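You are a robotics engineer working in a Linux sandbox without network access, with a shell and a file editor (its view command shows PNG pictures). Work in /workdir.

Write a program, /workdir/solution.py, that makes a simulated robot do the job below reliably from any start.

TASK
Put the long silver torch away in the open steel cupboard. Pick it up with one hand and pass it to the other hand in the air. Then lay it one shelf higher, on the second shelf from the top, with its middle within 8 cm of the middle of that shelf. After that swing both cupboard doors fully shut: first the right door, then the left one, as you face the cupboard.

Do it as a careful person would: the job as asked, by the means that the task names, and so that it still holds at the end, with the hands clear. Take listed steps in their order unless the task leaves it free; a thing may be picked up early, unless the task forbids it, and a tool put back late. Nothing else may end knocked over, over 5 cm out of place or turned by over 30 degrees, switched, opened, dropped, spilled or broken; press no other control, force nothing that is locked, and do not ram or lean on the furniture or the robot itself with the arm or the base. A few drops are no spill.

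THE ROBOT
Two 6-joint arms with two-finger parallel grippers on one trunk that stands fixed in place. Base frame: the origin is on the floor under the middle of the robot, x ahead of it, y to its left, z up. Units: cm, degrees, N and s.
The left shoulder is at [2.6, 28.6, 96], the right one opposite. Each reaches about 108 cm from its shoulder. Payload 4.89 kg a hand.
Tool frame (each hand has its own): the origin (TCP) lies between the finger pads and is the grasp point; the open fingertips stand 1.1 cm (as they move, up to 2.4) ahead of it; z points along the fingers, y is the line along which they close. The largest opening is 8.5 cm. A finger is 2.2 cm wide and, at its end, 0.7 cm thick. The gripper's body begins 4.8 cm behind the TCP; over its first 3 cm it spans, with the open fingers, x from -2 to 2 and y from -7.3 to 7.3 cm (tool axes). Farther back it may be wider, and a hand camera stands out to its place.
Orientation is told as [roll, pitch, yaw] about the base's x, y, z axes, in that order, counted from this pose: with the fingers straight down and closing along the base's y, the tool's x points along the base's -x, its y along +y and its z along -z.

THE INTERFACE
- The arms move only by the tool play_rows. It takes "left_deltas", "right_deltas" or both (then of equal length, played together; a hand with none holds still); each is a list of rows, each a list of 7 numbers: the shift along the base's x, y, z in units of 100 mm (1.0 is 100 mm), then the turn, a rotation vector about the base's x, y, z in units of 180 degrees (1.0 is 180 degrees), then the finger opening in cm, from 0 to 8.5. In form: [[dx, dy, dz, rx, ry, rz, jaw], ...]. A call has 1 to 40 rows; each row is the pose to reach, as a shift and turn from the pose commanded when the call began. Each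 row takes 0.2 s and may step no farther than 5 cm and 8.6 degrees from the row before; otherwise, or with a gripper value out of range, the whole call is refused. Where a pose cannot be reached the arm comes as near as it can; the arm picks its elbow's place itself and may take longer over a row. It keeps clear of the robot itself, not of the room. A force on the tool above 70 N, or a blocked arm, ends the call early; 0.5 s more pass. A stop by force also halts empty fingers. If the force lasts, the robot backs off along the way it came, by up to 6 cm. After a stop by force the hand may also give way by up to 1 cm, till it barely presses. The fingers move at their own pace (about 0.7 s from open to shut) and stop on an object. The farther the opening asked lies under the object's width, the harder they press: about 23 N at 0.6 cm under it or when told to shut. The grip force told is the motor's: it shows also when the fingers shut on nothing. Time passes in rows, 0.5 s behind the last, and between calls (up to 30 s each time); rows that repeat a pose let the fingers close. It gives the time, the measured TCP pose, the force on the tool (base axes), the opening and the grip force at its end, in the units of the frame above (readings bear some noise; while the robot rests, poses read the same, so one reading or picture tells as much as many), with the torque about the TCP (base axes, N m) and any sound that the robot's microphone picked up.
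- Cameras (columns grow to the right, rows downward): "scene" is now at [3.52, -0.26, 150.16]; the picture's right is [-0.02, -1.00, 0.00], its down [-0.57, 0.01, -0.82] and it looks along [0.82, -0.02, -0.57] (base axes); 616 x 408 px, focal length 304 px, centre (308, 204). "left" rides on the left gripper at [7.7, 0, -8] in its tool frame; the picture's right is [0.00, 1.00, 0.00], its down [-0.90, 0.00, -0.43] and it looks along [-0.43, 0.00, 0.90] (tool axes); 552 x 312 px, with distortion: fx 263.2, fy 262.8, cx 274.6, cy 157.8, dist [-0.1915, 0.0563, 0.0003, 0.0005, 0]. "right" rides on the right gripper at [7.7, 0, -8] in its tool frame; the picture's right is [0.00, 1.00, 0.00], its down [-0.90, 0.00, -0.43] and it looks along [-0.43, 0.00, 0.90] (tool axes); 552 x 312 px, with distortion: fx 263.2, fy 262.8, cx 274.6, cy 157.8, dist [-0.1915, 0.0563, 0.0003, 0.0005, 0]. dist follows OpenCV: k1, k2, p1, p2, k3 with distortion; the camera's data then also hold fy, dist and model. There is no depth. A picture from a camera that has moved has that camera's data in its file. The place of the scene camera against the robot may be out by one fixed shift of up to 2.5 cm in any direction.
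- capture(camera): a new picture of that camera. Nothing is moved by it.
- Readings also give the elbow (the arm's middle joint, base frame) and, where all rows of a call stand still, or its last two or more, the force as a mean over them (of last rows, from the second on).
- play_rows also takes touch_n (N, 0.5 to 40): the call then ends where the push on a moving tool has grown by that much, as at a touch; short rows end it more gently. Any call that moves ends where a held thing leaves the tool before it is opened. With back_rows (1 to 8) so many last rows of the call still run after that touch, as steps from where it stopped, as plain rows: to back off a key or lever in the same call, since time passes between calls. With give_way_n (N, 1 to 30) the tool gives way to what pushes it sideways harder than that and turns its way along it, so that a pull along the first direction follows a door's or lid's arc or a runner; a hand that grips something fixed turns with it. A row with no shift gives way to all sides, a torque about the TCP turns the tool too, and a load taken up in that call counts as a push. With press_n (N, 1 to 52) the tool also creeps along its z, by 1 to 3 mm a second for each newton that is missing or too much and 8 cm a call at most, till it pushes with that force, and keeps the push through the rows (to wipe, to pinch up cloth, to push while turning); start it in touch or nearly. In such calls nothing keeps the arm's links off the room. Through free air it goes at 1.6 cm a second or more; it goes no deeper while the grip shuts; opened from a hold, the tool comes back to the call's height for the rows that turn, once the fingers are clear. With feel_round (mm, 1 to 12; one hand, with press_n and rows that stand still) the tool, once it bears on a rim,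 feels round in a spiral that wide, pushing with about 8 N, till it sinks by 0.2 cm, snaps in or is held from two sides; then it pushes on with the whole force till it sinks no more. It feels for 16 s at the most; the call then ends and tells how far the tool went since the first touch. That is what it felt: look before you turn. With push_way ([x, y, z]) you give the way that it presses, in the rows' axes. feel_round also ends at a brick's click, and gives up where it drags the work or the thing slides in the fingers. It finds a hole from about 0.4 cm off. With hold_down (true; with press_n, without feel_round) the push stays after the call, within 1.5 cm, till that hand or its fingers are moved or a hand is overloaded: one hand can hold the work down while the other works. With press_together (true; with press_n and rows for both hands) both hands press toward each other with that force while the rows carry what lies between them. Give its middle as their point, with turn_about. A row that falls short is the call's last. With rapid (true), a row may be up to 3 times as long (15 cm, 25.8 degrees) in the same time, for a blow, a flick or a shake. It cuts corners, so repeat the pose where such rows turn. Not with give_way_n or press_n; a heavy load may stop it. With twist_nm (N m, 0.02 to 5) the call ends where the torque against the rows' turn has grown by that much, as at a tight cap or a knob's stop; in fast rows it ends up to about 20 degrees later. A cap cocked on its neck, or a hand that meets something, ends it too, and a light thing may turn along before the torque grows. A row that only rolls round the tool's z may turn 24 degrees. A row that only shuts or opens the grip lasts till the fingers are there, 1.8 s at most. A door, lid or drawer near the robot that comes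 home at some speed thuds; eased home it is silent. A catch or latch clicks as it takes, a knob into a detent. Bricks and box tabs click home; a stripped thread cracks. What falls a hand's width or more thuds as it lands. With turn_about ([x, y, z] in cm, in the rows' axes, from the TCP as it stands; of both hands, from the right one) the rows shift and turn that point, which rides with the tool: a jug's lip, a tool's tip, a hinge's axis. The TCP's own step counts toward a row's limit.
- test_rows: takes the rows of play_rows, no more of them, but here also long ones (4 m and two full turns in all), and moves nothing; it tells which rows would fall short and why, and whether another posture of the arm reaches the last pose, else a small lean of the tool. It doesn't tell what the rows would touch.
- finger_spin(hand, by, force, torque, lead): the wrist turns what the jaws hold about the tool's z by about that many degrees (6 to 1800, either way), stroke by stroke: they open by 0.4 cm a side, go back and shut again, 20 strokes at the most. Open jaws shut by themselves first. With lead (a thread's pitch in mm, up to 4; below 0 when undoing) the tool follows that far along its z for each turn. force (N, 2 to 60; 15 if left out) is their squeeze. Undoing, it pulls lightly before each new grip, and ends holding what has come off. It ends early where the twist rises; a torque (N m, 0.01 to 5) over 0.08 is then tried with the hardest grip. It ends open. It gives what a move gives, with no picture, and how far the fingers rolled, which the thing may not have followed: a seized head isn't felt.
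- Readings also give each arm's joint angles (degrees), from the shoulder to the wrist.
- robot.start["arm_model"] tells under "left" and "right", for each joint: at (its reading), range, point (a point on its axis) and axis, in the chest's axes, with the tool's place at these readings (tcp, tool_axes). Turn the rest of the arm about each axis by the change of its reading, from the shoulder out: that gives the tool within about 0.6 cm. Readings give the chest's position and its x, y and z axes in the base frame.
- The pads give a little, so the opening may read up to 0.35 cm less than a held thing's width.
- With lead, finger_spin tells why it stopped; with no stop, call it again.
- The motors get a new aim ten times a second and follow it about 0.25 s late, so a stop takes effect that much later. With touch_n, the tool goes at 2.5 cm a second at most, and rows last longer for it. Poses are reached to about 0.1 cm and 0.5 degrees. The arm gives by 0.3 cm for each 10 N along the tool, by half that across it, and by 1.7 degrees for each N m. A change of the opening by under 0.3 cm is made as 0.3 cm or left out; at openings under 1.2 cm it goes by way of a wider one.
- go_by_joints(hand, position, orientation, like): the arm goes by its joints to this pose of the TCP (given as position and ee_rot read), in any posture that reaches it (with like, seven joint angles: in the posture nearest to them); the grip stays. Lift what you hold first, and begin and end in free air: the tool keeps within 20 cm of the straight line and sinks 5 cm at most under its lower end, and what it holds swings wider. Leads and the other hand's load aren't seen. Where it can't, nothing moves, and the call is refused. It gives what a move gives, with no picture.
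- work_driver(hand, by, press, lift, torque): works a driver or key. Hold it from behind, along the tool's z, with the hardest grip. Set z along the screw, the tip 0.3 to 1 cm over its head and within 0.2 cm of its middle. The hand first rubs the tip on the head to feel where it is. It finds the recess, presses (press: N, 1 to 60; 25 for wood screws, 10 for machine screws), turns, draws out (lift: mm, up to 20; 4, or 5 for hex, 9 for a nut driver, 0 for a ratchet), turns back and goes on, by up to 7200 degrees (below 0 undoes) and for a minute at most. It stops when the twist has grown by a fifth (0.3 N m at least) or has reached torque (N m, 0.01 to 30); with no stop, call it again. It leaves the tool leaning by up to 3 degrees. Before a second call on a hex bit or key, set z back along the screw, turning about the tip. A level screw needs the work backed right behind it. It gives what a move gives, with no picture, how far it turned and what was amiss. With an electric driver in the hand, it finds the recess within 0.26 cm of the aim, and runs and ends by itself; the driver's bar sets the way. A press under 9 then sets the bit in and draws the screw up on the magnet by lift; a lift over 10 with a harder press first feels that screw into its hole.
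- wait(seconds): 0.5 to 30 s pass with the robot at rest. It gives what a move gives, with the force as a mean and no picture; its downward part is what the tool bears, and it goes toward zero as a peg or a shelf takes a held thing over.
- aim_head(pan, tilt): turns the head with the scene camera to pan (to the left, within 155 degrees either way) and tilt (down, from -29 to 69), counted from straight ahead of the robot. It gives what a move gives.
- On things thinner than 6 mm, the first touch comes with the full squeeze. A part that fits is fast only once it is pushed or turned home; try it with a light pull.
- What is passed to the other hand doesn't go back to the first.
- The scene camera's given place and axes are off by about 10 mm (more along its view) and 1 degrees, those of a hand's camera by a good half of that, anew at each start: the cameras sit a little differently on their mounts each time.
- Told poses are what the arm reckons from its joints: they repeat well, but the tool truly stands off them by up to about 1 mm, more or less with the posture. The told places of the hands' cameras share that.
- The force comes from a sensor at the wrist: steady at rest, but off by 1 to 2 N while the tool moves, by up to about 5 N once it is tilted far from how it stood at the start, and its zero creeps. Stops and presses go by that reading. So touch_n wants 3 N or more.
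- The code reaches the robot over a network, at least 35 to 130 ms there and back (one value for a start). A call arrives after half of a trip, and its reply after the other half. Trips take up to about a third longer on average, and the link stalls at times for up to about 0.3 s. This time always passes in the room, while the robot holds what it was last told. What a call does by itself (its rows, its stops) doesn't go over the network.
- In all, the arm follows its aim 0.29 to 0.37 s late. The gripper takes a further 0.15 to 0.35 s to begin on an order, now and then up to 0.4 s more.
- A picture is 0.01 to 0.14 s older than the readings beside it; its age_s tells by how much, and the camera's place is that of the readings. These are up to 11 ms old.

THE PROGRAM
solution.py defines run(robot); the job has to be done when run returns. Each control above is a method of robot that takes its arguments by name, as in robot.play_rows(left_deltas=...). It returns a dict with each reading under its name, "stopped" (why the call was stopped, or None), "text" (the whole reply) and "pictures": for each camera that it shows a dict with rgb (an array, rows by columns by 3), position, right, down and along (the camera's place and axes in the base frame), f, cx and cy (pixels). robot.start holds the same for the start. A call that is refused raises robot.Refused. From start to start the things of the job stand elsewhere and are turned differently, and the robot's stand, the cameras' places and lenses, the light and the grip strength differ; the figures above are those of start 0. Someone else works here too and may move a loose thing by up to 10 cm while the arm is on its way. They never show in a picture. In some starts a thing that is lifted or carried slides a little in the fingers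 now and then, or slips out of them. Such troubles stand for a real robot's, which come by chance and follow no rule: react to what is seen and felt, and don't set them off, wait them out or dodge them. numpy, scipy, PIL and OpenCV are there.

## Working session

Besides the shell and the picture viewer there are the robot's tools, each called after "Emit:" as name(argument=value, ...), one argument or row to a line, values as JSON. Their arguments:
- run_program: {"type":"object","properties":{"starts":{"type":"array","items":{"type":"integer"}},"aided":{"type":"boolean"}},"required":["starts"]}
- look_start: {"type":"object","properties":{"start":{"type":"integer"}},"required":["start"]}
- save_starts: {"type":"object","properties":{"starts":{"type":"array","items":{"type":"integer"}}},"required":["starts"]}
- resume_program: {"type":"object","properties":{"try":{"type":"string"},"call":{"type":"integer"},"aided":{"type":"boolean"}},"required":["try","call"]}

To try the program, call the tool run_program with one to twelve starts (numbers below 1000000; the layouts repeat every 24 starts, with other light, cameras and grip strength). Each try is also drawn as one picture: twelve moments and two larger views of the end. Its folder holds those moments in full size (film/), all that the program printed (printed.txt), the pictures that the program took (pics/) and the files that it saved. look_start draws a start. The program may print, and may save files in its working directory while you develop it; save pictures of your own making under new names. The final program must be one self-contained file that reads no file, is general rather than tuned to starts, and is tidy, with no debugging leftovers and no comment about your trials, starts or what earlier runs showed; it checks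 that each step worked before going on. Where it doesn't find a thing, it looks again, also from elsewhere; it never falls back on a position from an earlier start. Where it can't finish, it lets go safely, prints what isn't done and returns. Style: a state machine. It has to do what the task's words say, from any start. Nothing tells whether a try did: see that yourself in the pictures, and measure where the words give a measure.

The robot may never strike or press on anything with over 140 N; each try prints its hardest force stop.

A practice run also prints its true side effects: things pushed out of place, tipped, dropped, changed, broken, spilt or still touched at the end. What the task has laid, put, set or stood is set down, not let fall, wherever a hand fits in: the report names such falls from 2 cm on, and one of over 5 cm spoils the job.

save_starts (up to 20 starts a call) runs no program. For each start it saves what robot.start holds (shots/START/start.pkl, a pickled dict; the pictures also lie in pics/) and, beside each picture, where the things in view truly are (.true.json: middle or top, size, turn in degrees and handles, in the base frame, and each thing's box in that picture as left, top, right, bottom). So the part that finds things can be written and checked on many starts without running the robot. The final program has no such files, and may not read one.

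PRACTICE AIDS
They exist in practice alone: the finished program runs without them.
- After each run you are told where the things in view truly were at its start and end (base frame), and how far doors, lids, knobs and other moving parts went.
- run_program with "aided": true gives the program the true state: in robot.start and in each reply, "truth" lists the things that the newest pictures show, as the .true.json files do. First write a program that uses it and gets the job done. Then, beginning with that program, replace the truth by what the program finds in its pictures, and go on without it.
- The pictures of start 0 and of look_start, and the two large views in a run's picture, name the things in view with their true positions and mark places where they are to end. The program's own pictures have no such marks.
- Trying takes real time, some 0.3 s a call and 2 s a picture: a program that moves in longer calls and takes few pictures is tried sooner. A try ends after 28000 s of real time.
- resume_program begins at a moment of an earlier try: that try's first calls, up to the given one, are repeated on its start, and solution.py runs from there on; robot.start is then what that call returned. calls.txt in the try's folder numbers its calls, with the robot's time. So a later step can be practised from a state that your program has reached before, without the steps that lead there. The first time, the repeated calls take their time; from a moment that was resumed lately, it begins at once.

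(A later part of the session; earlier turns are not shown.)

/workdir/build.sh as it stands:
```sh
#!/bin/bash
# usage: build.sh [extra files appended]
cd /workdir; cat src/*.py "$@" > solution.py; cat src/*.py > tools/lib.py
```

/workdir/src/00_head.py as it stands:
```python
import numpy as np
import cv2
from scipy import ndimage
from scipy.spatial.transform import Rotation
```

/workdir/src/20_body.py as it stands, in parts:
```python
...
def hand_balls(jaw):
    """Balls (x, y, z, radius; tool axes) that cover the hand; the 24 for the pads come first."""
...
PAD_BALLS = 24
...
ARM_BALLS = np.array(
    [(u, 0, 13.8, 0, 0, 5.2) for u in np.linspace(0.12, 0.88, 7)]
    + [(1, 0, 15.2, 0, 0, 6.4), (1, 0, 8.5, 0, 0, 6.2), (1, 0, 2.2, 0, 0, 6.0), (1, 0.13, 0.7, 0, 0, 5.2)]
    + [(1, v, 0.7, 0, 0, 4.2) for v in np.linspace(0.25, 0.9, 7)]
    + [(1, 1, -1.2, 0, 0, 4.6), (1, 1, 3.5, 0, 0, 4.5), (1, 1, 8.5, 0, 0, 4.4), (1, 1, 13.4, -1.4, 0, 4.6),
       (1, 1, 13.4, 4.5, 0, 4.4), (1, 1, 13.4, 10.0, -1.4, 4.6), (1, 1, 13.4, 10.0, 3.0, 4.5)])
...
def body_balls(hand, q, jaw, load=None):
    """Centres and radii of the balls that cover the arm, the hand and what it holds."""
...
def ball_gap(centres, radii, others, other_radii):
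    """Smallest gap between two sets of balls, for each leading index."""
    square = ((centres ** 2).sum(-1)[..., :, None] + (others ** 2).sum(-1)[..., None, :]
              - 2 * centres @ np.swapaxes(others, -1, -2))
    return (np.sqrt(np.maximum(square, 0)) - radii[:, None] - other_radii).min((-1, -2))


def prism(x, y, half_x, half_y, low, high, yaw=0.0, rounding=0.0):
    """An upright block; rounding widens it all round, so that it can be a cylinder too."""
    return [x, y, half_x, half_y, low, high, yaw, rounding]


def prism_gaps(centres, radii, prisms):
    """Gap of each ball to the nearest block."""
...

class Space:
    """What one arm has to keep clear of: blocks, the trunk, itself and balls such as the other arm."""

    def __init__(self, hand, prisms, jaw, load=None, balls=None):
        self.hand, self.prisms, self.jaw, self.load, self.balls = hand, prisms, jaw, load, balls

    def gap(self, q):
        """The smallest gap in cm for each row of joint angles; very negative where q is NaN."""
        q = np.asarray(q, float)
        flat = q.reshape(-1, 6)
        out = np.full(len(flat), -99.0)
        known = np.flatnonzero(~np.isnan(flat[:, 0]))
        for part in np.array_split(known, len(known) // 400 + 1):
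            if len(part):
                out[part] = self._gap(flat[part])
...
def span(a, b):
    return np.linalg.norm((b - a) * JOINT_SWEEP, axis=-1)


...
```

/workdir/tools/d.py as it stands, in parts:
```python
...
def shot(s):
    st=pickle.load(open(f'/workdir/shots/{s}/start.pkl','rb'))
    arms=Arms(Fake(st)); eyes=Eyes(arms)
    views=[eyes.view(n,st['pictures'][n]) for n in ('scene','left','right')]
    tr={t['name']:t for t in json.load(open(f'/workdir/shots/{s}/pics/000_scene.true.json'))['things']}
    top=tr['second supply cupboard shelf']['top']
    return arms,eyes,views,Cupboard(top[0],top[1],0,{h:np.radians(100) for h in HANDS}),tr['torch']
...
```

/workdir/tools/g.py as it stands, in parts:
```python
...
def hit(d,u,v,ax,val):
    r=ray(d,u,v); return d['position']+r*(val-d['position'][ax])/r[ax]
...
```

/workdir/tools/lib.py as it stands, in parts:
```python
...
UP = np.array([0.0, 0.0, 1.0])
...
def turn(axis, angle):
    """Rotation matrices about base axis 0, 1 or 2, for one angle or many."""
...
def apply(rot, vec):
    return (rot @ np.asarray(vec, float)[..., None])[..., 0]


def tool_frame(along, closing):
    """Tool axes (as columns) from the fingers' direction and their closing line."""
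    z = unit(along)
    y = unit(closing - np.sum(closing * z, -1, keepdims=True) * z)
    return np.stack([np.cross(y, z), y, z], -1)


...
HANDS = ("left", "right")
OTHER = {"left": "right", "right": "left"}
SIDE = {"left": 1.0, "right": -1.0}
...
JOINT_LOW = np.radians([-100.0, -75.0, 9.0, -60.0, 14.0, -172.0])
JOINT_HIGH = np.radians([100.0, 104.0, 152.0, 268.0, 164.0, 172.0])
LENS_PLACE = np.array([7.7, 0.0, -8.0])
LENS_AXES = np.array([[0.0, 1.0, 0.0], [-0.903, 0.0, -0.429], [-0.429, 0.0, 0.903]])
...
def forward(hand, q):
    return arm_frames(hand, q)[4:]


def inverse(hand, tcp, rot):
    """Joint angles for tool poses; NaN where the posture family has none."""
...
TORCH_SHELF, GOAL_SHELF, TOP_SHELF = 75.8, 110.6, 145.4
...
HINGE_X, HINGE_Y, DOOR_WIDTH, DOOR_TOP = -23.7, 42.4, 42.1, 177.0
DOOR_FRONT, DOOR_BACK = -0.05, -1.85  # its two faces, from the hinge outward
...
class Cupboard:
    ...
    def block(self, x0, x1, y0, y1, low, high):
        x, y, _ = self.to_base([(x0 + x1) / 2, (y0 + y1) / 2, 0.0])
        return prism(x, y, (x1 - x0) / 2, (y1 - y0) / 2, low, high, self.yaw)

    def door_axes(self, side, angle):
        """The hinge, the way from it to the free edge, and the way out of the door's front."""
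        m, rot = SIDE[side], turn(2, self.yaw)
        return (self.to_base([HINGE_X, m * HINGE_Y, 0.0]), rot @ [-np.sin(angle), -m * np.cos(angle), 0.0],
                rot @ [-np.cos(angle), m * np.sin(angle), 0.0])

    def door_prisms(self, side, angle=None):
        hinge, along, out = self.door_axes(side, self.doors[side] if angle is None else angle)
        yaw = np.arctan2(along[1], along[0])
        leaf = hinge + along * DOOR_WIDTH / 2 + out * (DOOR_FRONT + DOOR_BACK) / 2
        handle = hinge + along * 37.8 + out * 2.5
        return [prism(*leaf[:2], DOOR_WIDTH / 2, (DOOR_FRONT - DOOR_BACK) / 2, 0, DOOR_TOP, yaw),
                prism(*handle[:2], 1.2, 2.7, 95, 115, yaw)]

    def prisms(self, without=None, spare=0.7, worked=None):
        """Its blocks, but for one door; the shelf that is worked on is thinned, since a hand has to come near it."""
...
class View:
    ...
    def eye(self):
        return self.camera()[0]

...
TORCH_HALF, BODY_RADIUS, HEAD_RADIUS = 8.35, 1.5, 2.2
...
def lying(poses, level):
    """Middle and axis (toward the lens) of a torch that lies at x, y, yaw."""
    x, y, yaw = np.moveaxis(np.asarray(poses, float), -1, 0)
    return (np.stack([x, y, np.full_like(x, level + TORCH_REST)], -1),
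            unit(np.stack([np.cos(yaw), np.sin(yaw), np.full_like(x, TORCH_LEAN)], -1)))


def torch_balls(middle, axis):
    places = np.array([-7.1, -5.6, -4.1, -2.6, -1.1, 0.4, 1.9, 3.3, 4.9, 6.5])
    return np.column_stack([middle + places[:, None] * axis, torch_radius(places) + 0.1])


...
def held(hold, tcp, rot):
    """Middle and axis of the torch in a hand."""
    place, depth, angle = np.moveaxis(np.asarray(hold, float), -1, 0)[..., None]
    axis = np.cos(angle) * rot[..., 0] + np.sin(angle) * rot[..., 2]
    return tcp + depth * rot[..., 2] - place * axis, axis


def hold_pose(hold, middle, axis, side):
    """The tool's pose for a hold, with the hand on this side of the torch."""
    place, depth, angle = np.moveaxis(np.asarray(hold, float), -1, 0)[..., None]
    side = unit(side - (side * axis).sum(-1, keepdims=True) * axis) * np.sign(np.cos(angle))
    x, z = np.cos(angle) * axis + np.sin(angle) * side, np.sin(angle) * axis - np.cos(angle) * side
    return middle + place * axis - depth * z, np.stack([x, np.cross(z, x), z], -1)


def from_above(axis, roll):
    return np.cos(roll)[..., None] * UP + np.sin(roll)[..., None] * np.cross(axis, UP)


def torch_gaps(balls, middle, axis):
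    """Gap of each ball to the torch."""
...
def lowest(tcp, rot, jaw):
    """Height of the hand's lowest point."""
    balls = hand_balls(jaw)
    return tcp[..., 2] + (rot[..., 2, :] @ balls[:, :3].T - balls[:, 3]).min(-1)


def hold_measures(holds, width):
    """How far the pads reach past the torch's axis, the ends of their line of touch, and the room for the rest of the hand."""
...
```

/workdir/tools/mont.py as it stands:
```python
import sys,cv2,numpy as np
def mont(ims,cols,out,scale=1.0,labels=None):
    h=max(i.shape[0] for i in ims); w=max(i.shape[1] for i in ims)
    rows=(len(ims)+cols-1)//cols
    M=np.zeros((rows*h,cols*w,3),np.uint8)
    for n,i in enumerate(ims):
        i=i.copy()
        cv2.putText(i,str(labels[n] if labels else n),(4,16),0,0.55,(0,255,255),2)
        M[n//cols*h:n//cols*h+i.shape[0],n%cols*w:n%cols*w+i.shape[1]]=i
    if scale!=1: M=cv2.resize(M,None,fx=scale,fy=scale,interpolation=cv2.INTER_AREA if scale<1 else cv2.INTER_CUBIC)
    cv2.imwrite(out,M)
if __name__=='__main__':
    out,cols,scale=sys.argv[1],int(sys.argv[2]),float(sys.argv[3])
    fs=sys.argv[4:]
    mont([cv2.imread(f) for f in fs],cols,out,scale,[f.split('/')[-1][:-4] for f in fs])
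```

```bash
cd /workdir && cat > src/75_plans.py <<'E'

# ---------------------------------------------------------------- planning
# Each planner tries many poses at random and keeps those with the most to spare.

Reach = namedtuple("Reach", "worth hold pose tcp rot away")
Passing = namedtuple("Passing", "giver_joints hold side")
GRIP_ZONES = {2 * BODY_RADIUS: (-TORCH_HALF, 2.2), 2 * HEAD_RADIUS: (3.9, TORCH_HALF)}
SWITCH_PLACE, SHELF_OPENING, AIR_OPENING, STAND_OFF = 0.6, 2.0, 3.2, 10.0


def hold_width(hold):
    return 2 * (HEAD_RADIUS if hold[0] > 3.0 else BODY_RADIUS)


def slack(q):
    """From 0 to 1: how far the joints are from their limits."""
    return np.nan_to_num(np.clip(np.minimum(q - JOINT_LOW, JOINT_HIGH - q).min(-1) / 0.15, 0, 1))


def any_holds(width, middle, axis, side, level, rng):
    """Holds on the part of a lying torch with this width, as deep as the shelf allows, and what each is worth."""
    first, last = GRIP_ZONES[width]
    tilt = rng.uniform(-1.15, 1.15, len(middle))
    holds = np.column_stack([rng.uniform(first + 1.0, last - 1.0, len(tilt)), np.zeros(len(tilt)),
                             np.where(rng.random(len(tilt)) < 0.5, tilt, np.pi - tilt)])
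    tcp, rot = hold_pose(holds, middle, axis, side)
    low = np.minimum(lowest(tcp, rot, width), lowest(tcp, rot, width + SHELF_OPENING))
    holds[:, 1] = np.maximum((low - level - 0.3) / rot[:, 2, 2], 0.5)
    bite, ends, room = hold_measures(holds, width)
    margin = np.minimum(ends[:, 0] - first, last - ends[:, 1])
    worth = (3.0 * np.minimum(bite, 1.5) + np.minimum(margin, 1.5) + np.minimum(room, 1.2) - 0.5 * np.abs(tilt)
             - 0.7 * (np.abs(holds[:, 0] - SWITCH_PLACE) < 2.4) - 0.1 * np.abs(holds[:, 0]))
    return holds, np.where((bite > 0.7) & (margin > 0.2) & (room > 0.3), worth, -np.inf)


def shelf_reaches(space, level, poses, costs, rng, hold=None):
    """Ways for a hand to be at a torch that lies at one of these poses, in any hold or the given one; the best first."""
    found = []
    middle, axis = lying(poses, level)
    for width in GRIP_ZONES if hold is None else [hold_width(hold)]:
        opened = space._replace(jaw=width + SHELF_OPENING)
        roll = rng.normal(0.0, 0.25, len(poses))
        side = from_above(axis, roll)
        if hold is None:
            holds, worth = any_holds(width, middle, axis, side, level, rng)
        else:
            holds, worth = np.tile(hold, (len(poses), 1)), 0.0
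        tcp, rot = hold_pose(holds, middle, axis, side)
        raised = np.maximum(level + 0.1 - np.minimum(lowest(tcp, rot, width), lowest(tcp, rot, opened.jaw)), 0)
        tcp = tcp + raised[:, None] * UP
        away = tcp + 6.0 * side - 4.0 * rot[..., 2]
        q, q_away = inverse(space.hand, tcp, rot), inverse(space.hand, away, rot)
        worth = worth - costs - 6.0 * raised - np.abs(roll) + 1.5 * np.minimum(slack(q), slack(q_away))
        usable = np.flatnonzero(np.isfinite(worth + q[:, 0] + q_away[:, 0]) & (raised < 1.5))
        usable = usable[np.argsort(-worth[usable])[:2000]]
        room = np.minimum(np.minimum(opened.gap(q[usable]), opened.gap(q_away[usable])), 2.5)
        for i in usable[np.argsort(-worth[usable] - 2.0 * room)[:40]]:
            way = np.linspace(tcp[i], away[i], 7)
            room = opened.gap(inverse(space.hand, way, rot[i])).min()
            past = torch_gaps(hand_balls(opened.jaw), (middle[i] - way) @ rot[i], axis[i] @ rot[i]).min()
            torch = torch_balls(middle[i], axis[i])
            swept = prism_gaps(torch[:, :3] + (way - tcp[i])[:, None], torch[:, 3], space.prisms).min(1)
            if room > 0.8 and past > 0.3 and swept.min() > (min(swept[0], 0.5) - 0.2 if hold is None else 1.0):
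                total = worth[i] + 2.0 * min(room, 2.5) + min(past, 0.9) + min(swept.min(), 2.0)
                found.append(Reach(total, holds[i], poses[i], tcp[i], rot[i], away[i]))
    return sorted(found, key=lambda reach: -reach.worth)


def hand_cover(jaw, tcp, rot):
    balls = hand_balls(jaw)
    return tcp[..., None, :] + balls[:, :3] @ np.swapaxes(rot, -1, -2), balls[:, 3]


def plan_passing(giver, taker, hold, lays, joints, region, rng):
    """Where the giver offers the torch and how the taker grips it, so that it can lay it down; None if nowhere."""
    count = 60000
    rot = Rotation.random(count, rng).as_matrix()
    tcp = rng.uniform(*region, (count, 3))
    tcp[:count // 10], rot[:count // 10] = forward(giver.hand, joints[giver.hand])
    choice, side = rng.integers(len(lays), size=count), rng.normal(size=(count, 3))
    holds = np.array([lay.hold for lay in lays])[choice]
    tcp2, rot2 = hold_pose(holds, *held(hold, tcp, rot), side)
    q, q2 = inverse(giver.hand, tcp, rot), inverse(taker.hand, tcp2, rot2)
    back = inverse(giver.hand, tcp - STAND_OFF * rot[..., 2], rot)
    back2 = inverse(taker.hand, tcp2 - STAND_OFF * rot2[..., 2], rot2)
    ends = np.array([inverse(taker.hand, lay.away, lay.rot) for lay in lays])[choice]
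    worth = (np.array([lay.worth for lay in lays])[choice] + 2.0 * np.minimum.reduce([slack(j) for j in (q, q2, back, back2)])
             - 0.02 * (span(q, joints[giver.hand]) + span(q2, ends) + 0.5 * span(back2, joints[taker.hand])))
    usable = np.flatnonzero(np.isfinite(worth + back[:, 0]) & (np.abs(holds[:, 0] - hold[0]) > 3.0))
    usable = usable[np.argsort(-worth[usable])[:2500]]
    room = np.minimum(np.minimum(giver.gap(q[usable]), taker.gap(q2[usable])), 5.0)
    usable, room = usable[room > 2.0], room[room > 2.0]
    apart = ball_gap(*hand_cover(giver.jaw, tcp[usable], rot[usable]), *hand_cover(taker.jaw, tcp2[usable], rot2[usable]))
    best = (-np.inf, None)
    for i in usable[np.argsort(-worth[usable] - 0.6 * room - 1.5 * np.minimum(apart, 3.0))[:40]]:
        steps = np.linspace(0.0, STAND_OFF, 6)[:, None]
        leaving = inverse(giver.hand, tcp[i] - steps * rot[i, :, 2], rot[i])
        coming = inverse(taker.hand, tcp2[i] - steps * rot2[i, :, 2], rot2[i])
        room = min(giver.gap(leaving).min(), taker.gap(coming).min())
        if room > 2.0:
            (mine, radii), (theirs, other_radii) = body_balls(giver.hand, leaving, giver.jaw), body_balls(taker.hand, coming, taker.jaw)
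            apart = min(ball_gap(mine[0], radii, theirs, other_radii).min(), ball_gap(mine, radii, theirs[0], other_radii).min())
            total = worth[i] + 0.6 * min(room, 5.0) + 1.5 * min(apart, 3.0)
            if apart > 1.0 and total > best[0]:
                best = (total, Passing(q[i], holds[i], side[i]))
    return best[1]


def push_poses(cupboard, side, style, angles):
    """Tool poses with the shut fingertips on the door's front at these angles.

    A style is the distance from the hinge, the height, the tool's slant to the open and to the shut door, its pitch and its roll.
    """
    radius, height, open_slant, shut_slant, pitch, roll = style
    hinge, along, out = (np.array(part) for part in zip(*(cupboard.door_axes(side, angle) for angle in angles)))
    slant = (shut_slant + (open_slant - shut_slant) * np.asarray(angles) / np.radians(100.0))[:, None]
    rot = tool_frame(-np.cos(pitch) * (np.cos(slant) * out + np.sin(slant) * along) - np.sin(pitch) * UP,
                     np.cross(UP, np.cos(slant) * out + np.sin(slant) * along)) @ turn(2, roll)
    centres, radii = hand_cover(0.0, np.zeros(3), rot)
    ahead = (radii - (centres * out[:, None]).sum(-1))
    tips = ahead[:, :PAD_BALLS].max(1)
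    tcp = hinge + radius * along + (DOOR_FRONT + tips)[:, None] * out + height * UP
    return tcp, rot, out, (tips - ahead[:, PAD_BALLS:].max(1)).min()


def plan_push(space, cupboard, side, joints, rng):
    """Styles for pushing a door shut with the hand of that side, the best first."""
    angles = np.linspace(cupboard.doors[side], 0.0, 9)
    found = []
    for style in rng.uniform([24.0, 84.0, 0.0, -0.7, -0.3, -np.pi], [35.0, 140.0, 0.8, 0.7, 0.7, np.pi], (700, 6)):
        tcp, rot, out, spare = push_poses(cupboard, side, style, angles)
        ends = [0, len(angles) - 1]
        q = inverse(space.hand, np.vstack([tcp, tcp[ends] + 6.0 * out[ends]]), np.vstack([rot, rot[ends]]))
        if spare > 1.0 and np.isfinite(q).all() and np.abs(np.diff(q[:len(angles)], axis=0)).max() < 0.7:
            centres, radii = body_balls(space.hand, q, 0.0)
            rest = np.r_[:len(ARM_BALLS), len(ARM_BALLS) + PAD_BALLS:len(radii)]
            to_door = min(prism_gaps(balls[rest], radii[rest], cupboard.door_prisms(side, angle)).min()
                          for balls, angle in zip(centres, angles))
            room = space.gap(q).min()
            if to_door > 1.0 and room > 1.5:
                found.append((2.0 * min(to_door, 3.0) + min(room, 4.0) + 2.0 * slack(q).min() + 0.1 * style[0]
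                              - 2.0 * np.hypot(style[3], style[4]) - 0.01 * span(q[0], joints), style))
    return [style for _, style in sorted(found, key=lambda f: -f[0])]


def plan_watching(space, eye, target, joints, rng):
    """Joint angles that put the hand camera near this place, looking at the target; the best first."""
    count = 3000
    eyes = eye + rng.normal(size=(count, 3)) * rng.uniform(0.0, 9.0, (count, 1)) * [1.0, 1.0, 0.4]
    roll = rng.normal(0.0, 0.3, count) + np.pi * rng.integers(2, size=count)
    lens = tool_frame(target - eyes, -UP) @ turn(2, roll)
    rot = lens @ Rotation.from_matrix(LENS_AXES).as_matrix()
    q = inverse(space.hand, eyes - apply(rot, LENS_PLACE), rot)
    room = space.gap(q)
    worth = (np.minimum(room, 5.0) + slack(q) - 0.25 * np.linalg.norm(eyes - eye, axis=1) - 3.0 * np.abs(np.sin(roll))
             - 2.0 * (np.cos(roll) < 0) - 0.005 * span(q, joints))
    return [q[i] for i in np.argsort(-np.where(room > 2.5, worth, -np.inf))[:min(5, (room > 2.5).sum())]]


def plan_resting(space, cupboard, joints, rng):
    """Joint angles out of the way of the doors, the other arm and the head's view; the best first."""
    m = SIDE[space.hand]
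    kept_free = [cupboard.block(HINGE_X - DOOR_WIDTH, 0, -200, 200, 0, 300), prism(50, -36 * m, 50, 50, 0, 300),
                 prism(-70, 0, 50, 200, 0, 300), prism(0, 0, 200, 200, 190, 300), prism(0, 0, 200, 200, 0, 85)]
    q = rng.uniform(JOINT_LOW, JOINT_HIGH, (4000, 6))
    q[:, 1] = rng.uniform(-0.6, 0.1, len(q))
    q[:, 5] = joints[5]
    q[0] = joints
    spare = prism_gaps(*body_balls(space.hand, q, space.jaw), kept_free).min(1)
    usable = np.argsort(-spare)[:600]
    room = space.gap(q[usable])
    worth = np.minimum(spare[usable], 3.0) + np.minimum(room, 4.0) + slack(q[usable]) - 0.02 * span(q[usable], joints)
    return [q[usable[i]] for i in np.argsort(-worth)[:5] if room[i] > 1.0]
E
python - <<'E'
p='/workdir/src/20_body.py'; s=open(p).read()
s=s.replace('''class Space:
    """What one arm has to keep clear of: blocks, the trunk, itself and balls such as the other arm."""

    def __init__(self, hand, prisms, jaw, load=None, balls=None):
        self.hand, self.prisms, self.jaw, self.load, self.balls = hand, prisms, jaw, load, balls

''','''class Space(namedtuple("Space", "hand prisms jaw load balls", defaults=(None, None))):
    """What one arm has to keep clear of: blocks, the trunk, itself and balls such as the other arm."""

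''')
open(p,'w').write(s)
p='/workdir/src/00_head.py'; s=open(p).read()
s=s.replace('import numpy as np','from collections import Counter, namedtuple\n\nimport numpy as np')
open(p,'w').write(s)
E
./build.sh; cat > tools/t_plan.py <<'E'
from d import *
things=pickle.load(open('/workdir/dev/things.pkl','rb'))
rng=np.random.default_rng(0)
def goal_poses(cup,N=12000):
    r=rng.uniform(0,6,N); an=rng.uniform(0,6.283,N)
    return np.column_stack([cup.x+r*np.cos(an),cup.y+r*np.sin(an),rng.uniform(-np.pi,np.pi,N)]), 0.12*r**2
for s in map(int,sys.argv[1:]):
    arms,eyes,views,cup,t=shot(s); th=things[s]
    pose=np.array([*t['centre'][:2],np.radians(t['yaw'])])
    T=[time.time()]
    picks={h:shelf_reaches(Space(h,cup.prisms(worked=TORCH_SHELF)+th,0),TORCH_SHELF,np.tile(pose,(12000,1)),0.0,rng) for h in HANDS}; T.append(time.time())
    lays={h:shelf_reaches(Space(h,cup.prisms(worked=GOAL_SHELF)+th,0),GOAL_SHELF,*goal_poses(cup),rng) for h in HANDS}; T.append(time.time())
    d=lambda r: f'{len(r):2d} w{r[0].worth:.1f} s{r[0].hold[0]:.1f} e{r[0].hold[1]:.1f} a{np.degrees(r[0].hold[2]):.0f}' if r else 'none'
    print(s,'picks',[d(picks[h]) for h in HANDS],'lays',[d(lays[h]) for h in HANDS])
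    pairs=[(picks[h][0].worth+lays[OTHER[h]][0].worth,h) for h in HANDS if picks[h] and lays[OTHER[h]]]
    joints={h:arms.joints(h) for h in HANDS}
    for h in HANDS:
        r=plan_resting(Space(h,cup.prisms()+th,8.5),cup,joints[h],rng); joints[h]=r[0]
        print('   rest',h,np.degrees(r[0]).round(),forward(h,r[0])[0].round())
    T.append(time.time())
    if pairs:
        g=max(pairs)[1]; k=OTHER[g]; p=picks[g][0]; joints[g]=inverse(g,p.away,p.rot)
        load=torch_balls(*held(p.hold,np.zeros(3),np.eye(3)))
        ps=plan_passing(Space(g,cup.prisms()+th,hold_width(p.hold)+AIR_OPENING,load),Space(k,cup.prisms()+th,7.6),p.hold,lays[k],joints,([30,-30,90],[cup.x-25,40,140]),rng)
        if ps:
            tcp,rot=forward(g,ps.giver_joints); m,a=held(p.hold,tcp,rot); t2,r2=hold_pose(ps.hold,m,a,ps.side)
            print('   pass',g,'mid',m.round(),'axis',a,'hold',ps.hold,'z1',rot[:,2],'z2',r2[:,2])
        else: print('   pass none')
    T.append(time.time())
    for side in ('right','left'):
        st=plan_push(Space(side,cup.prisms(without=side)+th,0.0),cup,side,joints[side],rng); cup.doors[side]=0.0
        print('   door',side,len(st),st[0] if st else None)
    T.append(time.time()); print('   t',np.diff(T).round(1))
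E
cd tools && python t_plan.py 0 3 8 9 12 19 4 20 7
```

```text
0 picks [' 5 w10.0 s7.0 e2.4 a50', 'none'] lays ['80 w14.4 s-2.9 e1.6 a48', '80 w14.1 s-2.9 e1.5 a52']
   rest left [  0. -21.  58.  43.  97.  14.] [ 27.  31. 144.]
   rest right [ 89. -19.  63.   7. 101.  23.] [ -3. -35. 139.]
   pass left mid [ 66.  11. 137.] axis [ 0.91  0.28 -0.3 ] hold [-1.92  2.11  0.81] z1 [ 0.96 -0.26  0.12] z2 [ 0.38  0.58 -0.72]
   door right 22 [ 24.17 117.07   0.21  -0.24   0.51  -1.8 ]
   door left 22 [ 29.39 123.7    0.17  -0.57   0.49   1.69]
   t [0.8 0.5 0.2 0.6 0.6]
3 picks ['none', 'none'] lays ['55 w14.1 s-4.2 e1.8 a50', '78 w13.9 s-4.7 e1.9 a135']
   rest left [ -7. -20.  58.  18.  81.  26.] [ 19.  26. 141.]
   rest right [ -5. -22.  67.  45.  90.  18.] [ 29. -31. 139.]
   door right 19 [26.51 97.49  0.14 -0.28  0.59 -3.01]
   door left 24 [ 24.09 129.84   0.16  -0.27   0.51   3.01]
   t [0.7 0.4 0.2 0.  0.6]
8 picks ['40 w13.9 s6.1 e1.1 a-53', '40 w14.0 s6.0 e1.2 a-49'] lays ['41 w13.4 s-4.7 e1.6 a136', '78 w14.2 s-3.2 e1.7 a53']
   rest left [ 16.  -5.  45. -49.  89.  22.] [ -0.  29. 158.]
   rest right [ -6. -23.  66.  57. 112.   9.] [ 32. -40. 144.]
   pass left mid [ 60. -18. 140.] axis [ 0.32  0.65 -0.69] hold [-3.17  1.7   0.93] z1 [ 0.31 -0.71  0.63] z2 [ 0.69  0.15 -0.71]
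   door right 34 [ 26.64 137.33   0.5    0.08   0.59   2.93]
   door left 32 [ 26.09 115.62   0.17   0.31   0.61  -2.87]
   t [0.6 0.4 0.2 0.6 0.7]
9 picks ['none', 'none'] lays ['79 w14.0 s-5.9 e1.6 a47', '80 w14.4 s-2.8 e1.6 a47']
   rest left [-80. -14.  50.  52. 135.  14.] [  7.  70. 155.]
   rest right [ 19. -14.  56. -11.  90.  11.] [  4. -29. 144.]
   door right 21 [ 24.83 117.64   0.21   0.13   0.65  -0.88]
   door left 12 [ 28.01 139.88   0.16   0.08   0.63   1.1 ]
   t [0.4 0.4 0.2 0.  0.6]
12 picks ['none', '74 w13.5 s6.2 e1.1 a185'] lays ['76 w14.0 s-3.7 e1.8 a44', '80 w13.9 s-2.2 e1.3 a49']
   rest left [ 19.  -7.  33.  12. 114.  23.] [ 20.  33. 149.]
   rest right [ 86. -31.  86.  51. 151.  11.] [ 15. -23. 142.]
   pass right mid [ 32.  13. 103.] axis [-0.44 -0.06 -0.9 ] hold [-4.71  1.7   2.35] z1 [-0.75  0.5   0.44] z2 [-0.76  0.46 -0.45]
   door right 13 [ 32.34 131.83   0.21  -0.39   0.64  -2.89]
   door left 18 [ 26.5  127.66   0.43  -0.49   0.49   1.61]
   t [1.  0.4 0.2 0.6 0.6]
19 picks ['11 w11.3 s6.7 e1.8 a48', 'none'] lays ['80 w13.6 s-2.0 e1.8 a55', '49 w14.0 s-2.5 e1.8 a54']
   rest left [  4.  -1.  40. -54.  83.  22.] [  4.  26. 160.]
   rest right [  7. -17.  48.  37. 130.  25.] [ 26. -42. 153.]
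   pass left mid [ 68. -21. 100.] axis [ 0.7  -0.45 -0.55] hold [-5.58  1.89  2.38] z1 [ 0.83 -0.54  0.15] z2 [ 0.06 -0.28 -0.96]
   door right 33 [24.1  97.25  0.07 -0.09  0.6   3.05]
   door left 29 [ 31.55 128.42   0.03  -0.24   0.6    3.13]
   t [0.5 0.4 0.2 0.7 0.8]
4 picks ['63 w13.4 s5.6 e1.2 a238', 'none'] lays ['80 w14.3 s-3.1 e1.5 a55', 'none']
   rest left [-83. -15.  63.  79.  95. -26.] [ 22.  79. 148.]
   rest right [ 17. -13.  55. -27.  73.   1.] [ -1. -23. 149.]
   door right 33 [ 27.75 129.82   0.22   0.22   0.61   2.95]
   door left 10 [27.47 90.49  0.42 -0.58  0.45  2.11]
   t [0.7 0.4 0.2 0.  0.6]
20 picks [' 6 w11.3 s5.2 e2.4 a230', 'none'] lays ['80 w14.4 s-3.5 e1.4 a49', 'none']
   rest left [-20. -26.  76.  50.  90. -20.] [ 30.  36. 135.]
   rest right [ -6. -18.  60.  63. 122.   0.] [ 36. -45. 150.]
   door right 39 [32.02 84.18  0.43 -0.07  0.65  2.82]
   door left 7 [24.19 97.84  0.53 -0.56  0.46  2.96]
   t [0.4 0.3 0.2 0.  0.7]
7 picks ['80 w15.2 s-1.8 e1.3 a-49', '80 w15.6 s-2.0 e1.2 a218'] lays ['79 w14.1 s-4.7 e1.5 a50', '80 w14.3 s-2.5 e1.7 a49']
   rest left [ 95. -31. 123.  48. 101.  21.] [ -3.  35. 107.]
   rest right [ 87. -15.  52.   4.  86.  27.] [ -9. -34. 143.]
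   pass right mid [ 56.  -3. 116.] axis [-0.59  0.38  0.71] hold [ 6.4   1.6  -0.84] z1 [ 1.    0.04 -0.06] z2 [-0.08 -0.3  -0.95]
   door right 7 [ 25.15 127.41   0.26  -0.5    0.5   -2.23]
   door left 2 [ 24.56 127.01   0.3   -0.7    0.63   2.89]
   t [1.2 0.6 0.2 0.6 0.5]
```

```bash
cd /workdir && python tools/mont.py /tmp/m.png 3 0.7 runs/004_start4/pics/0{00,03,05,07,09,11,13,15,17}_scene.png; python - <<'E'
import json,glob
for f in sorted(glob.glob('/workdir/runs/004_start4/pics/*_scene.json')):
    d=json.load(open(f)); print(f[-14:], [round(x,2) for x in d['along']])
import pickle
st=pickle.load(open('/workdir/shots/0/start.pkl','rb'))
print([j['range'] for j in st['arm_model']['left']['joints']] if 'joints' in st['arm_model']['left'] else st['arm_model']['left'])
E
```

```text
000_scene.json [0.71, 0.3, -0.63]
003_scene.json [0.91, -0.0, 0.42]
005_scene.json [0.43, 0.75, -0.5]
007_scene.json [0.43, -0.75, -0.5]
009_scene.json [-0.38, 0.66, -0.64]
011_scene.json [-0.38, -0.66, -0.64]
013_scene.json [0.36, 0.0, -0.93]
015_scene.json [0.12, 0.34, -0.93]
017_scene.json [0.12, -0.34, -0.93]
{'at': [14.42, -6.47, 0.0, 77.82, 71.36, 89.99, 14.4], 'range': [[-170.0, 170.0], [-95.0, 112.0], [0.0, 0.0], [2.0, 164.0], [-66.0, 273.0], [-170.0, 170.0], [-175.0, 175.0]], 'point': [[6.0, 42.0, 0.0], [2.56, 28.63, 0.0], [2.56, 28.63, 0.0], [1.19, 42.51, 42.23], [37.16, 33.27, 54.77], [34.0, 20.97, 54.77], [43.68, 18.47, 44.77]], 'axis': [[0.0, 0.0, -1.0], [0.249, 0.9685, 0.0], [0.0, 0.0, 0.0], [0.249, 0.9685, 0.0], [-0.249, -0.9685, 0.0], [0.9685, -0.249, 0.0002], [-0.0001, 0.0002, 1.0]], 'slides': [False, False, False, False, False, False, False], 'tcp': [43.68, 18.47, 30.56], 'tool_axes': [[-1.0, 0.0004, -0.0001], [0.0004, 1.0, -0.0002], [0.0001, -0.0002, -1.0]]}
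```

View /tmp/m.png

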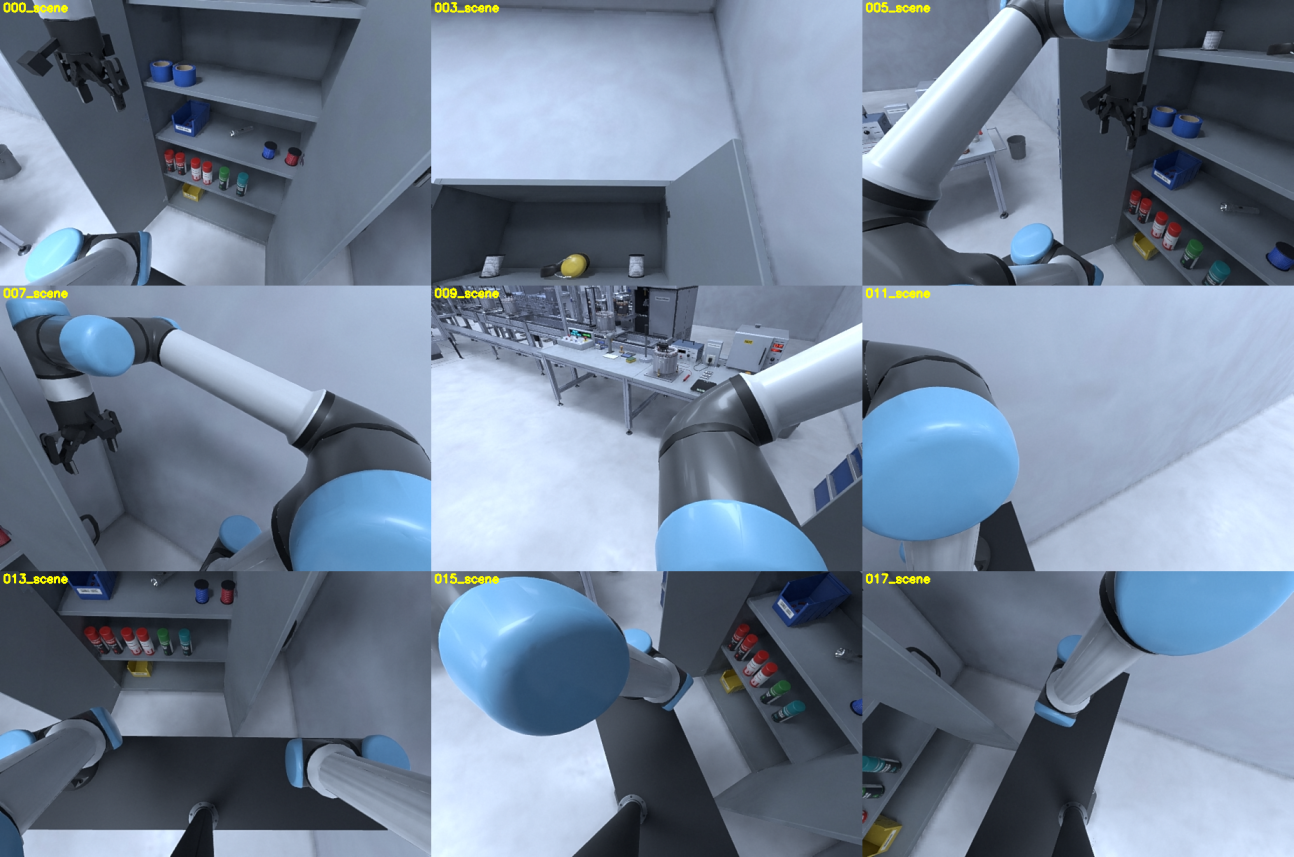

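```bash
cd /workdir && python tools/mont.py /tmp/m.png 2 1.1 runs/004_start4/pics/0{05,09,15}_scene.png shots/3/pics/000_scene.png shots/12/pics/000_scene.png shots/7/pics/000_left.png; cat tools/g.py
```

```text
import json,cv2,numpy as np
np.set_printoptions(precision=2,suppress=True,linewidth=160)
def load(p):
    p=p[:-4] if p.endswith('.png') else p
    d=json.load(open(p+'.json')); d['rgb']=cv2.imread(p+'.png')[:,:,::-1].copy()
    for k in ('position','right','down','along','dist'):
        if k in d: d[k]=np.array(d[k],float)
    return d
def K(d): return np.array([[d['f'],0,d['cx']],[0,d.get('fy',d['f']),d['cy']],[0,0,1.]])
def R(d): return np.array([d['right'],d['down'],d['along']])
def ray(d,u,v):
    x=cv2.undistortPointsIter(np.array([[[u,v]]],float),K(d),d.get('dist'),None,None,(3,50,1e-9))[0,0]
    return R(d).T@np.array([x[0],x[1],1])
def hit(d,u,v,ax,val):
    r=ray(d,u,v); return d['position']+r*(val-d['position'][ax])/r[ax]
def proj(d,P):
    P=(np.atleast_2d(P)-d['position'])@R(d).T
    x=P[:,:2]/P[:,2:]
    r2=(x**2).sum(1,keepdims=True)
    if 'dist' in d:
        k=d['dist']; x=x*(1+k[0]*r2+k[1]*r2**2)
    uv=x*[d['f'],d.get('fy',d['f'])]+[d['cx'],d['cy']]
    uv[(P[:,2]<1)|(r2[:,0]>4)]=np.nan
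    return uv
def zoom(d,s,box=None,gain=1.0,grid=True):
    im=d['rgb'][:,:,::-1]
    x0,y0,x1,y1=box or (0,0,im.shape[1],im.shape[0])
    im=np.clip(im[y0:y1,x0:x1].astype(float)*gain,0,255).astype(np.uint8)
    im=cv2.resize(im,None,fx=s,fy=s,interpolation=cv2.INTER_CUBIC)
    if grid:
        st=50 if s<4 else 10 if s>7 else 20
        for x in range((x0//st+1)*st,x1,st): cv2.putText(im,str(x),(int((x-x0+.5)*s)-12,12),0,0.4,(0,255,255),1); cv2.line(im,(int((x-x0+.5)*s),14),(int((x-x0+.5)*s),22),(0,255,255))
        for y in range((y0//st+1)*st,y1,st): cv2.putText(im,str(y),(0,int((y-y0+.5)*s)+4),0,0.4,(0,255,255),1); cv2.line(im,(26,int((y-y0+.5)*s)),(34,int((y-y0+.5)*s)),(0,255,255))
    return im
```

View /tmp/m.png

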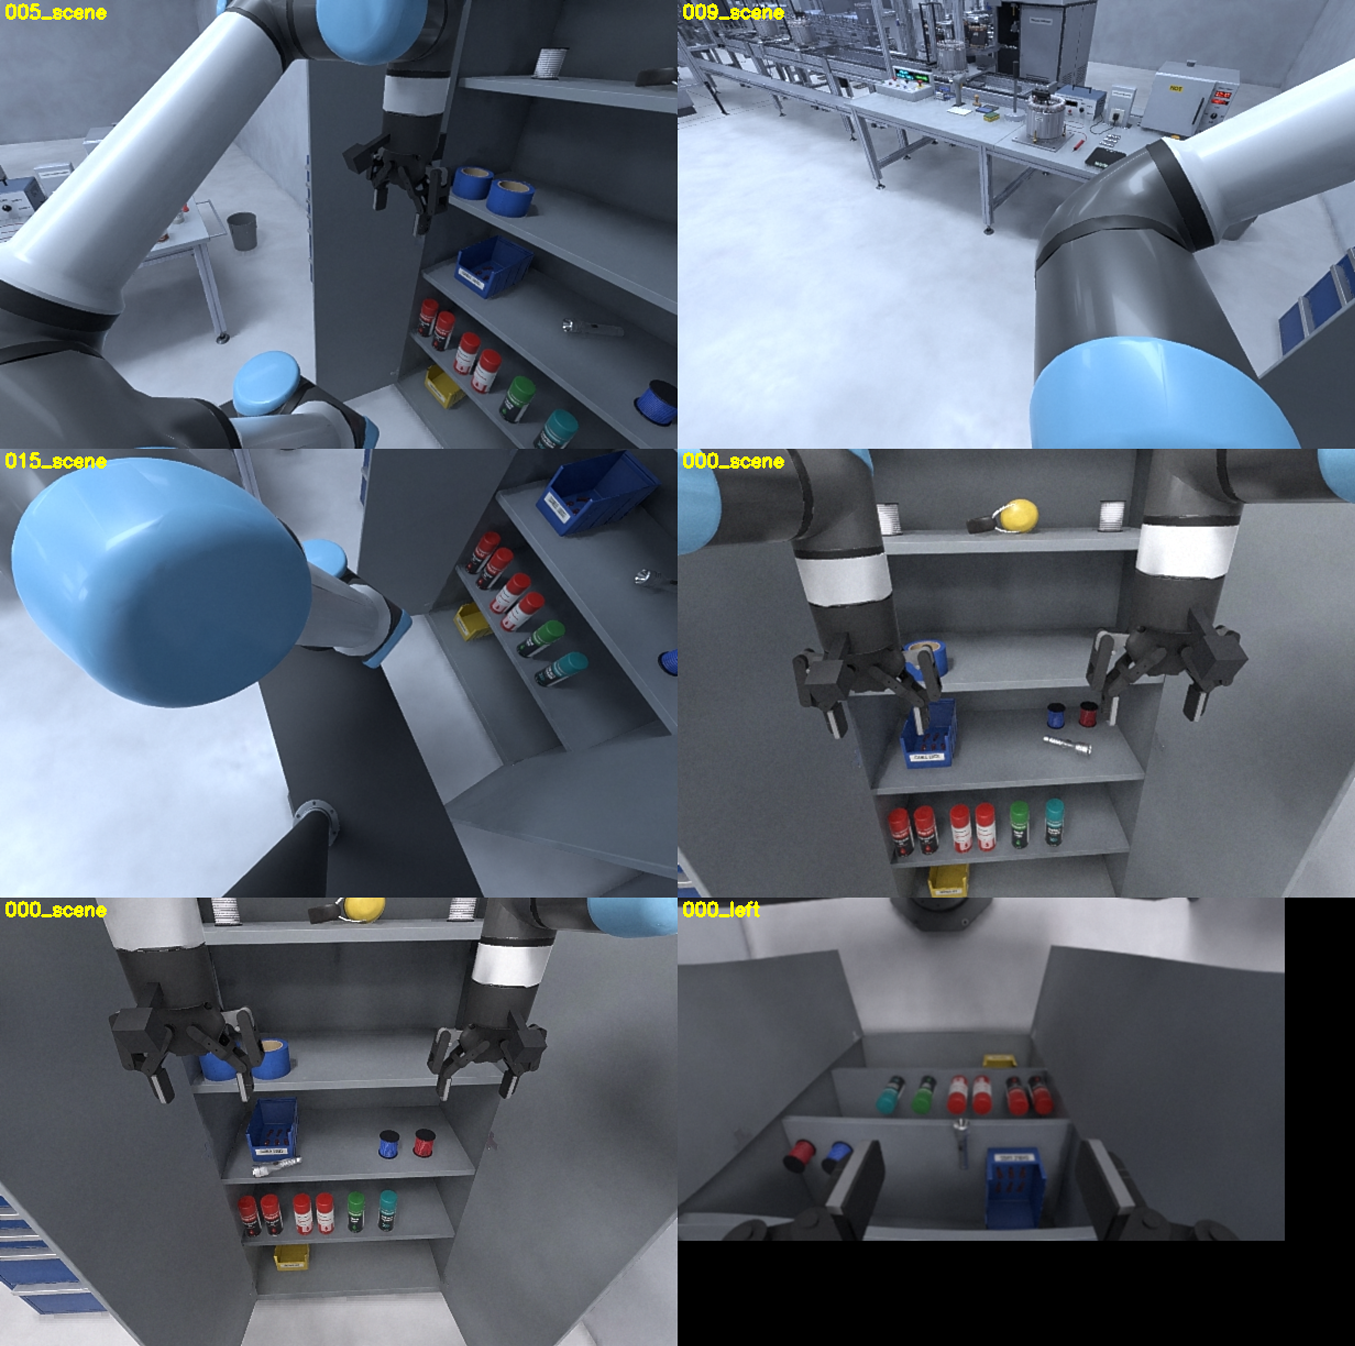

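```bash
cd /workdir/tools && python - <<'E'
from g import *
d=load('../shots/12/pics/000_scene.png')
# bottom-left corner of lowest drawer, in start 12 (cupboard 98.5,-5)
for z in (5,10): print(z, hit(d,(42)/1.1,(1313-897)/1.1,2,z), hit(d,(105)/1.1,(1313-897)/1.1,2,z))
d=load('../runs/004_start4/pics/009_scene.png')
for z in (5,10): print(z, hit(d,(1282-678)/1.1,352/1.1,2,z), hit(d,(1279-678)/1.1,320/1.1,2,z))
E
```

```text
5 [ 75.03 125.45   5.  ] [73.75 98.05  5.  ]
10 [ 72.57 121.11  10.  ] [71.34 94.66 10.  ]
5 [ 62.24 139.55   5.  ] [ 62.32 160.27   5.  ]
10 [ 59.58 135.05  10.  ] [ 59.66 155.05  10.  ]
```

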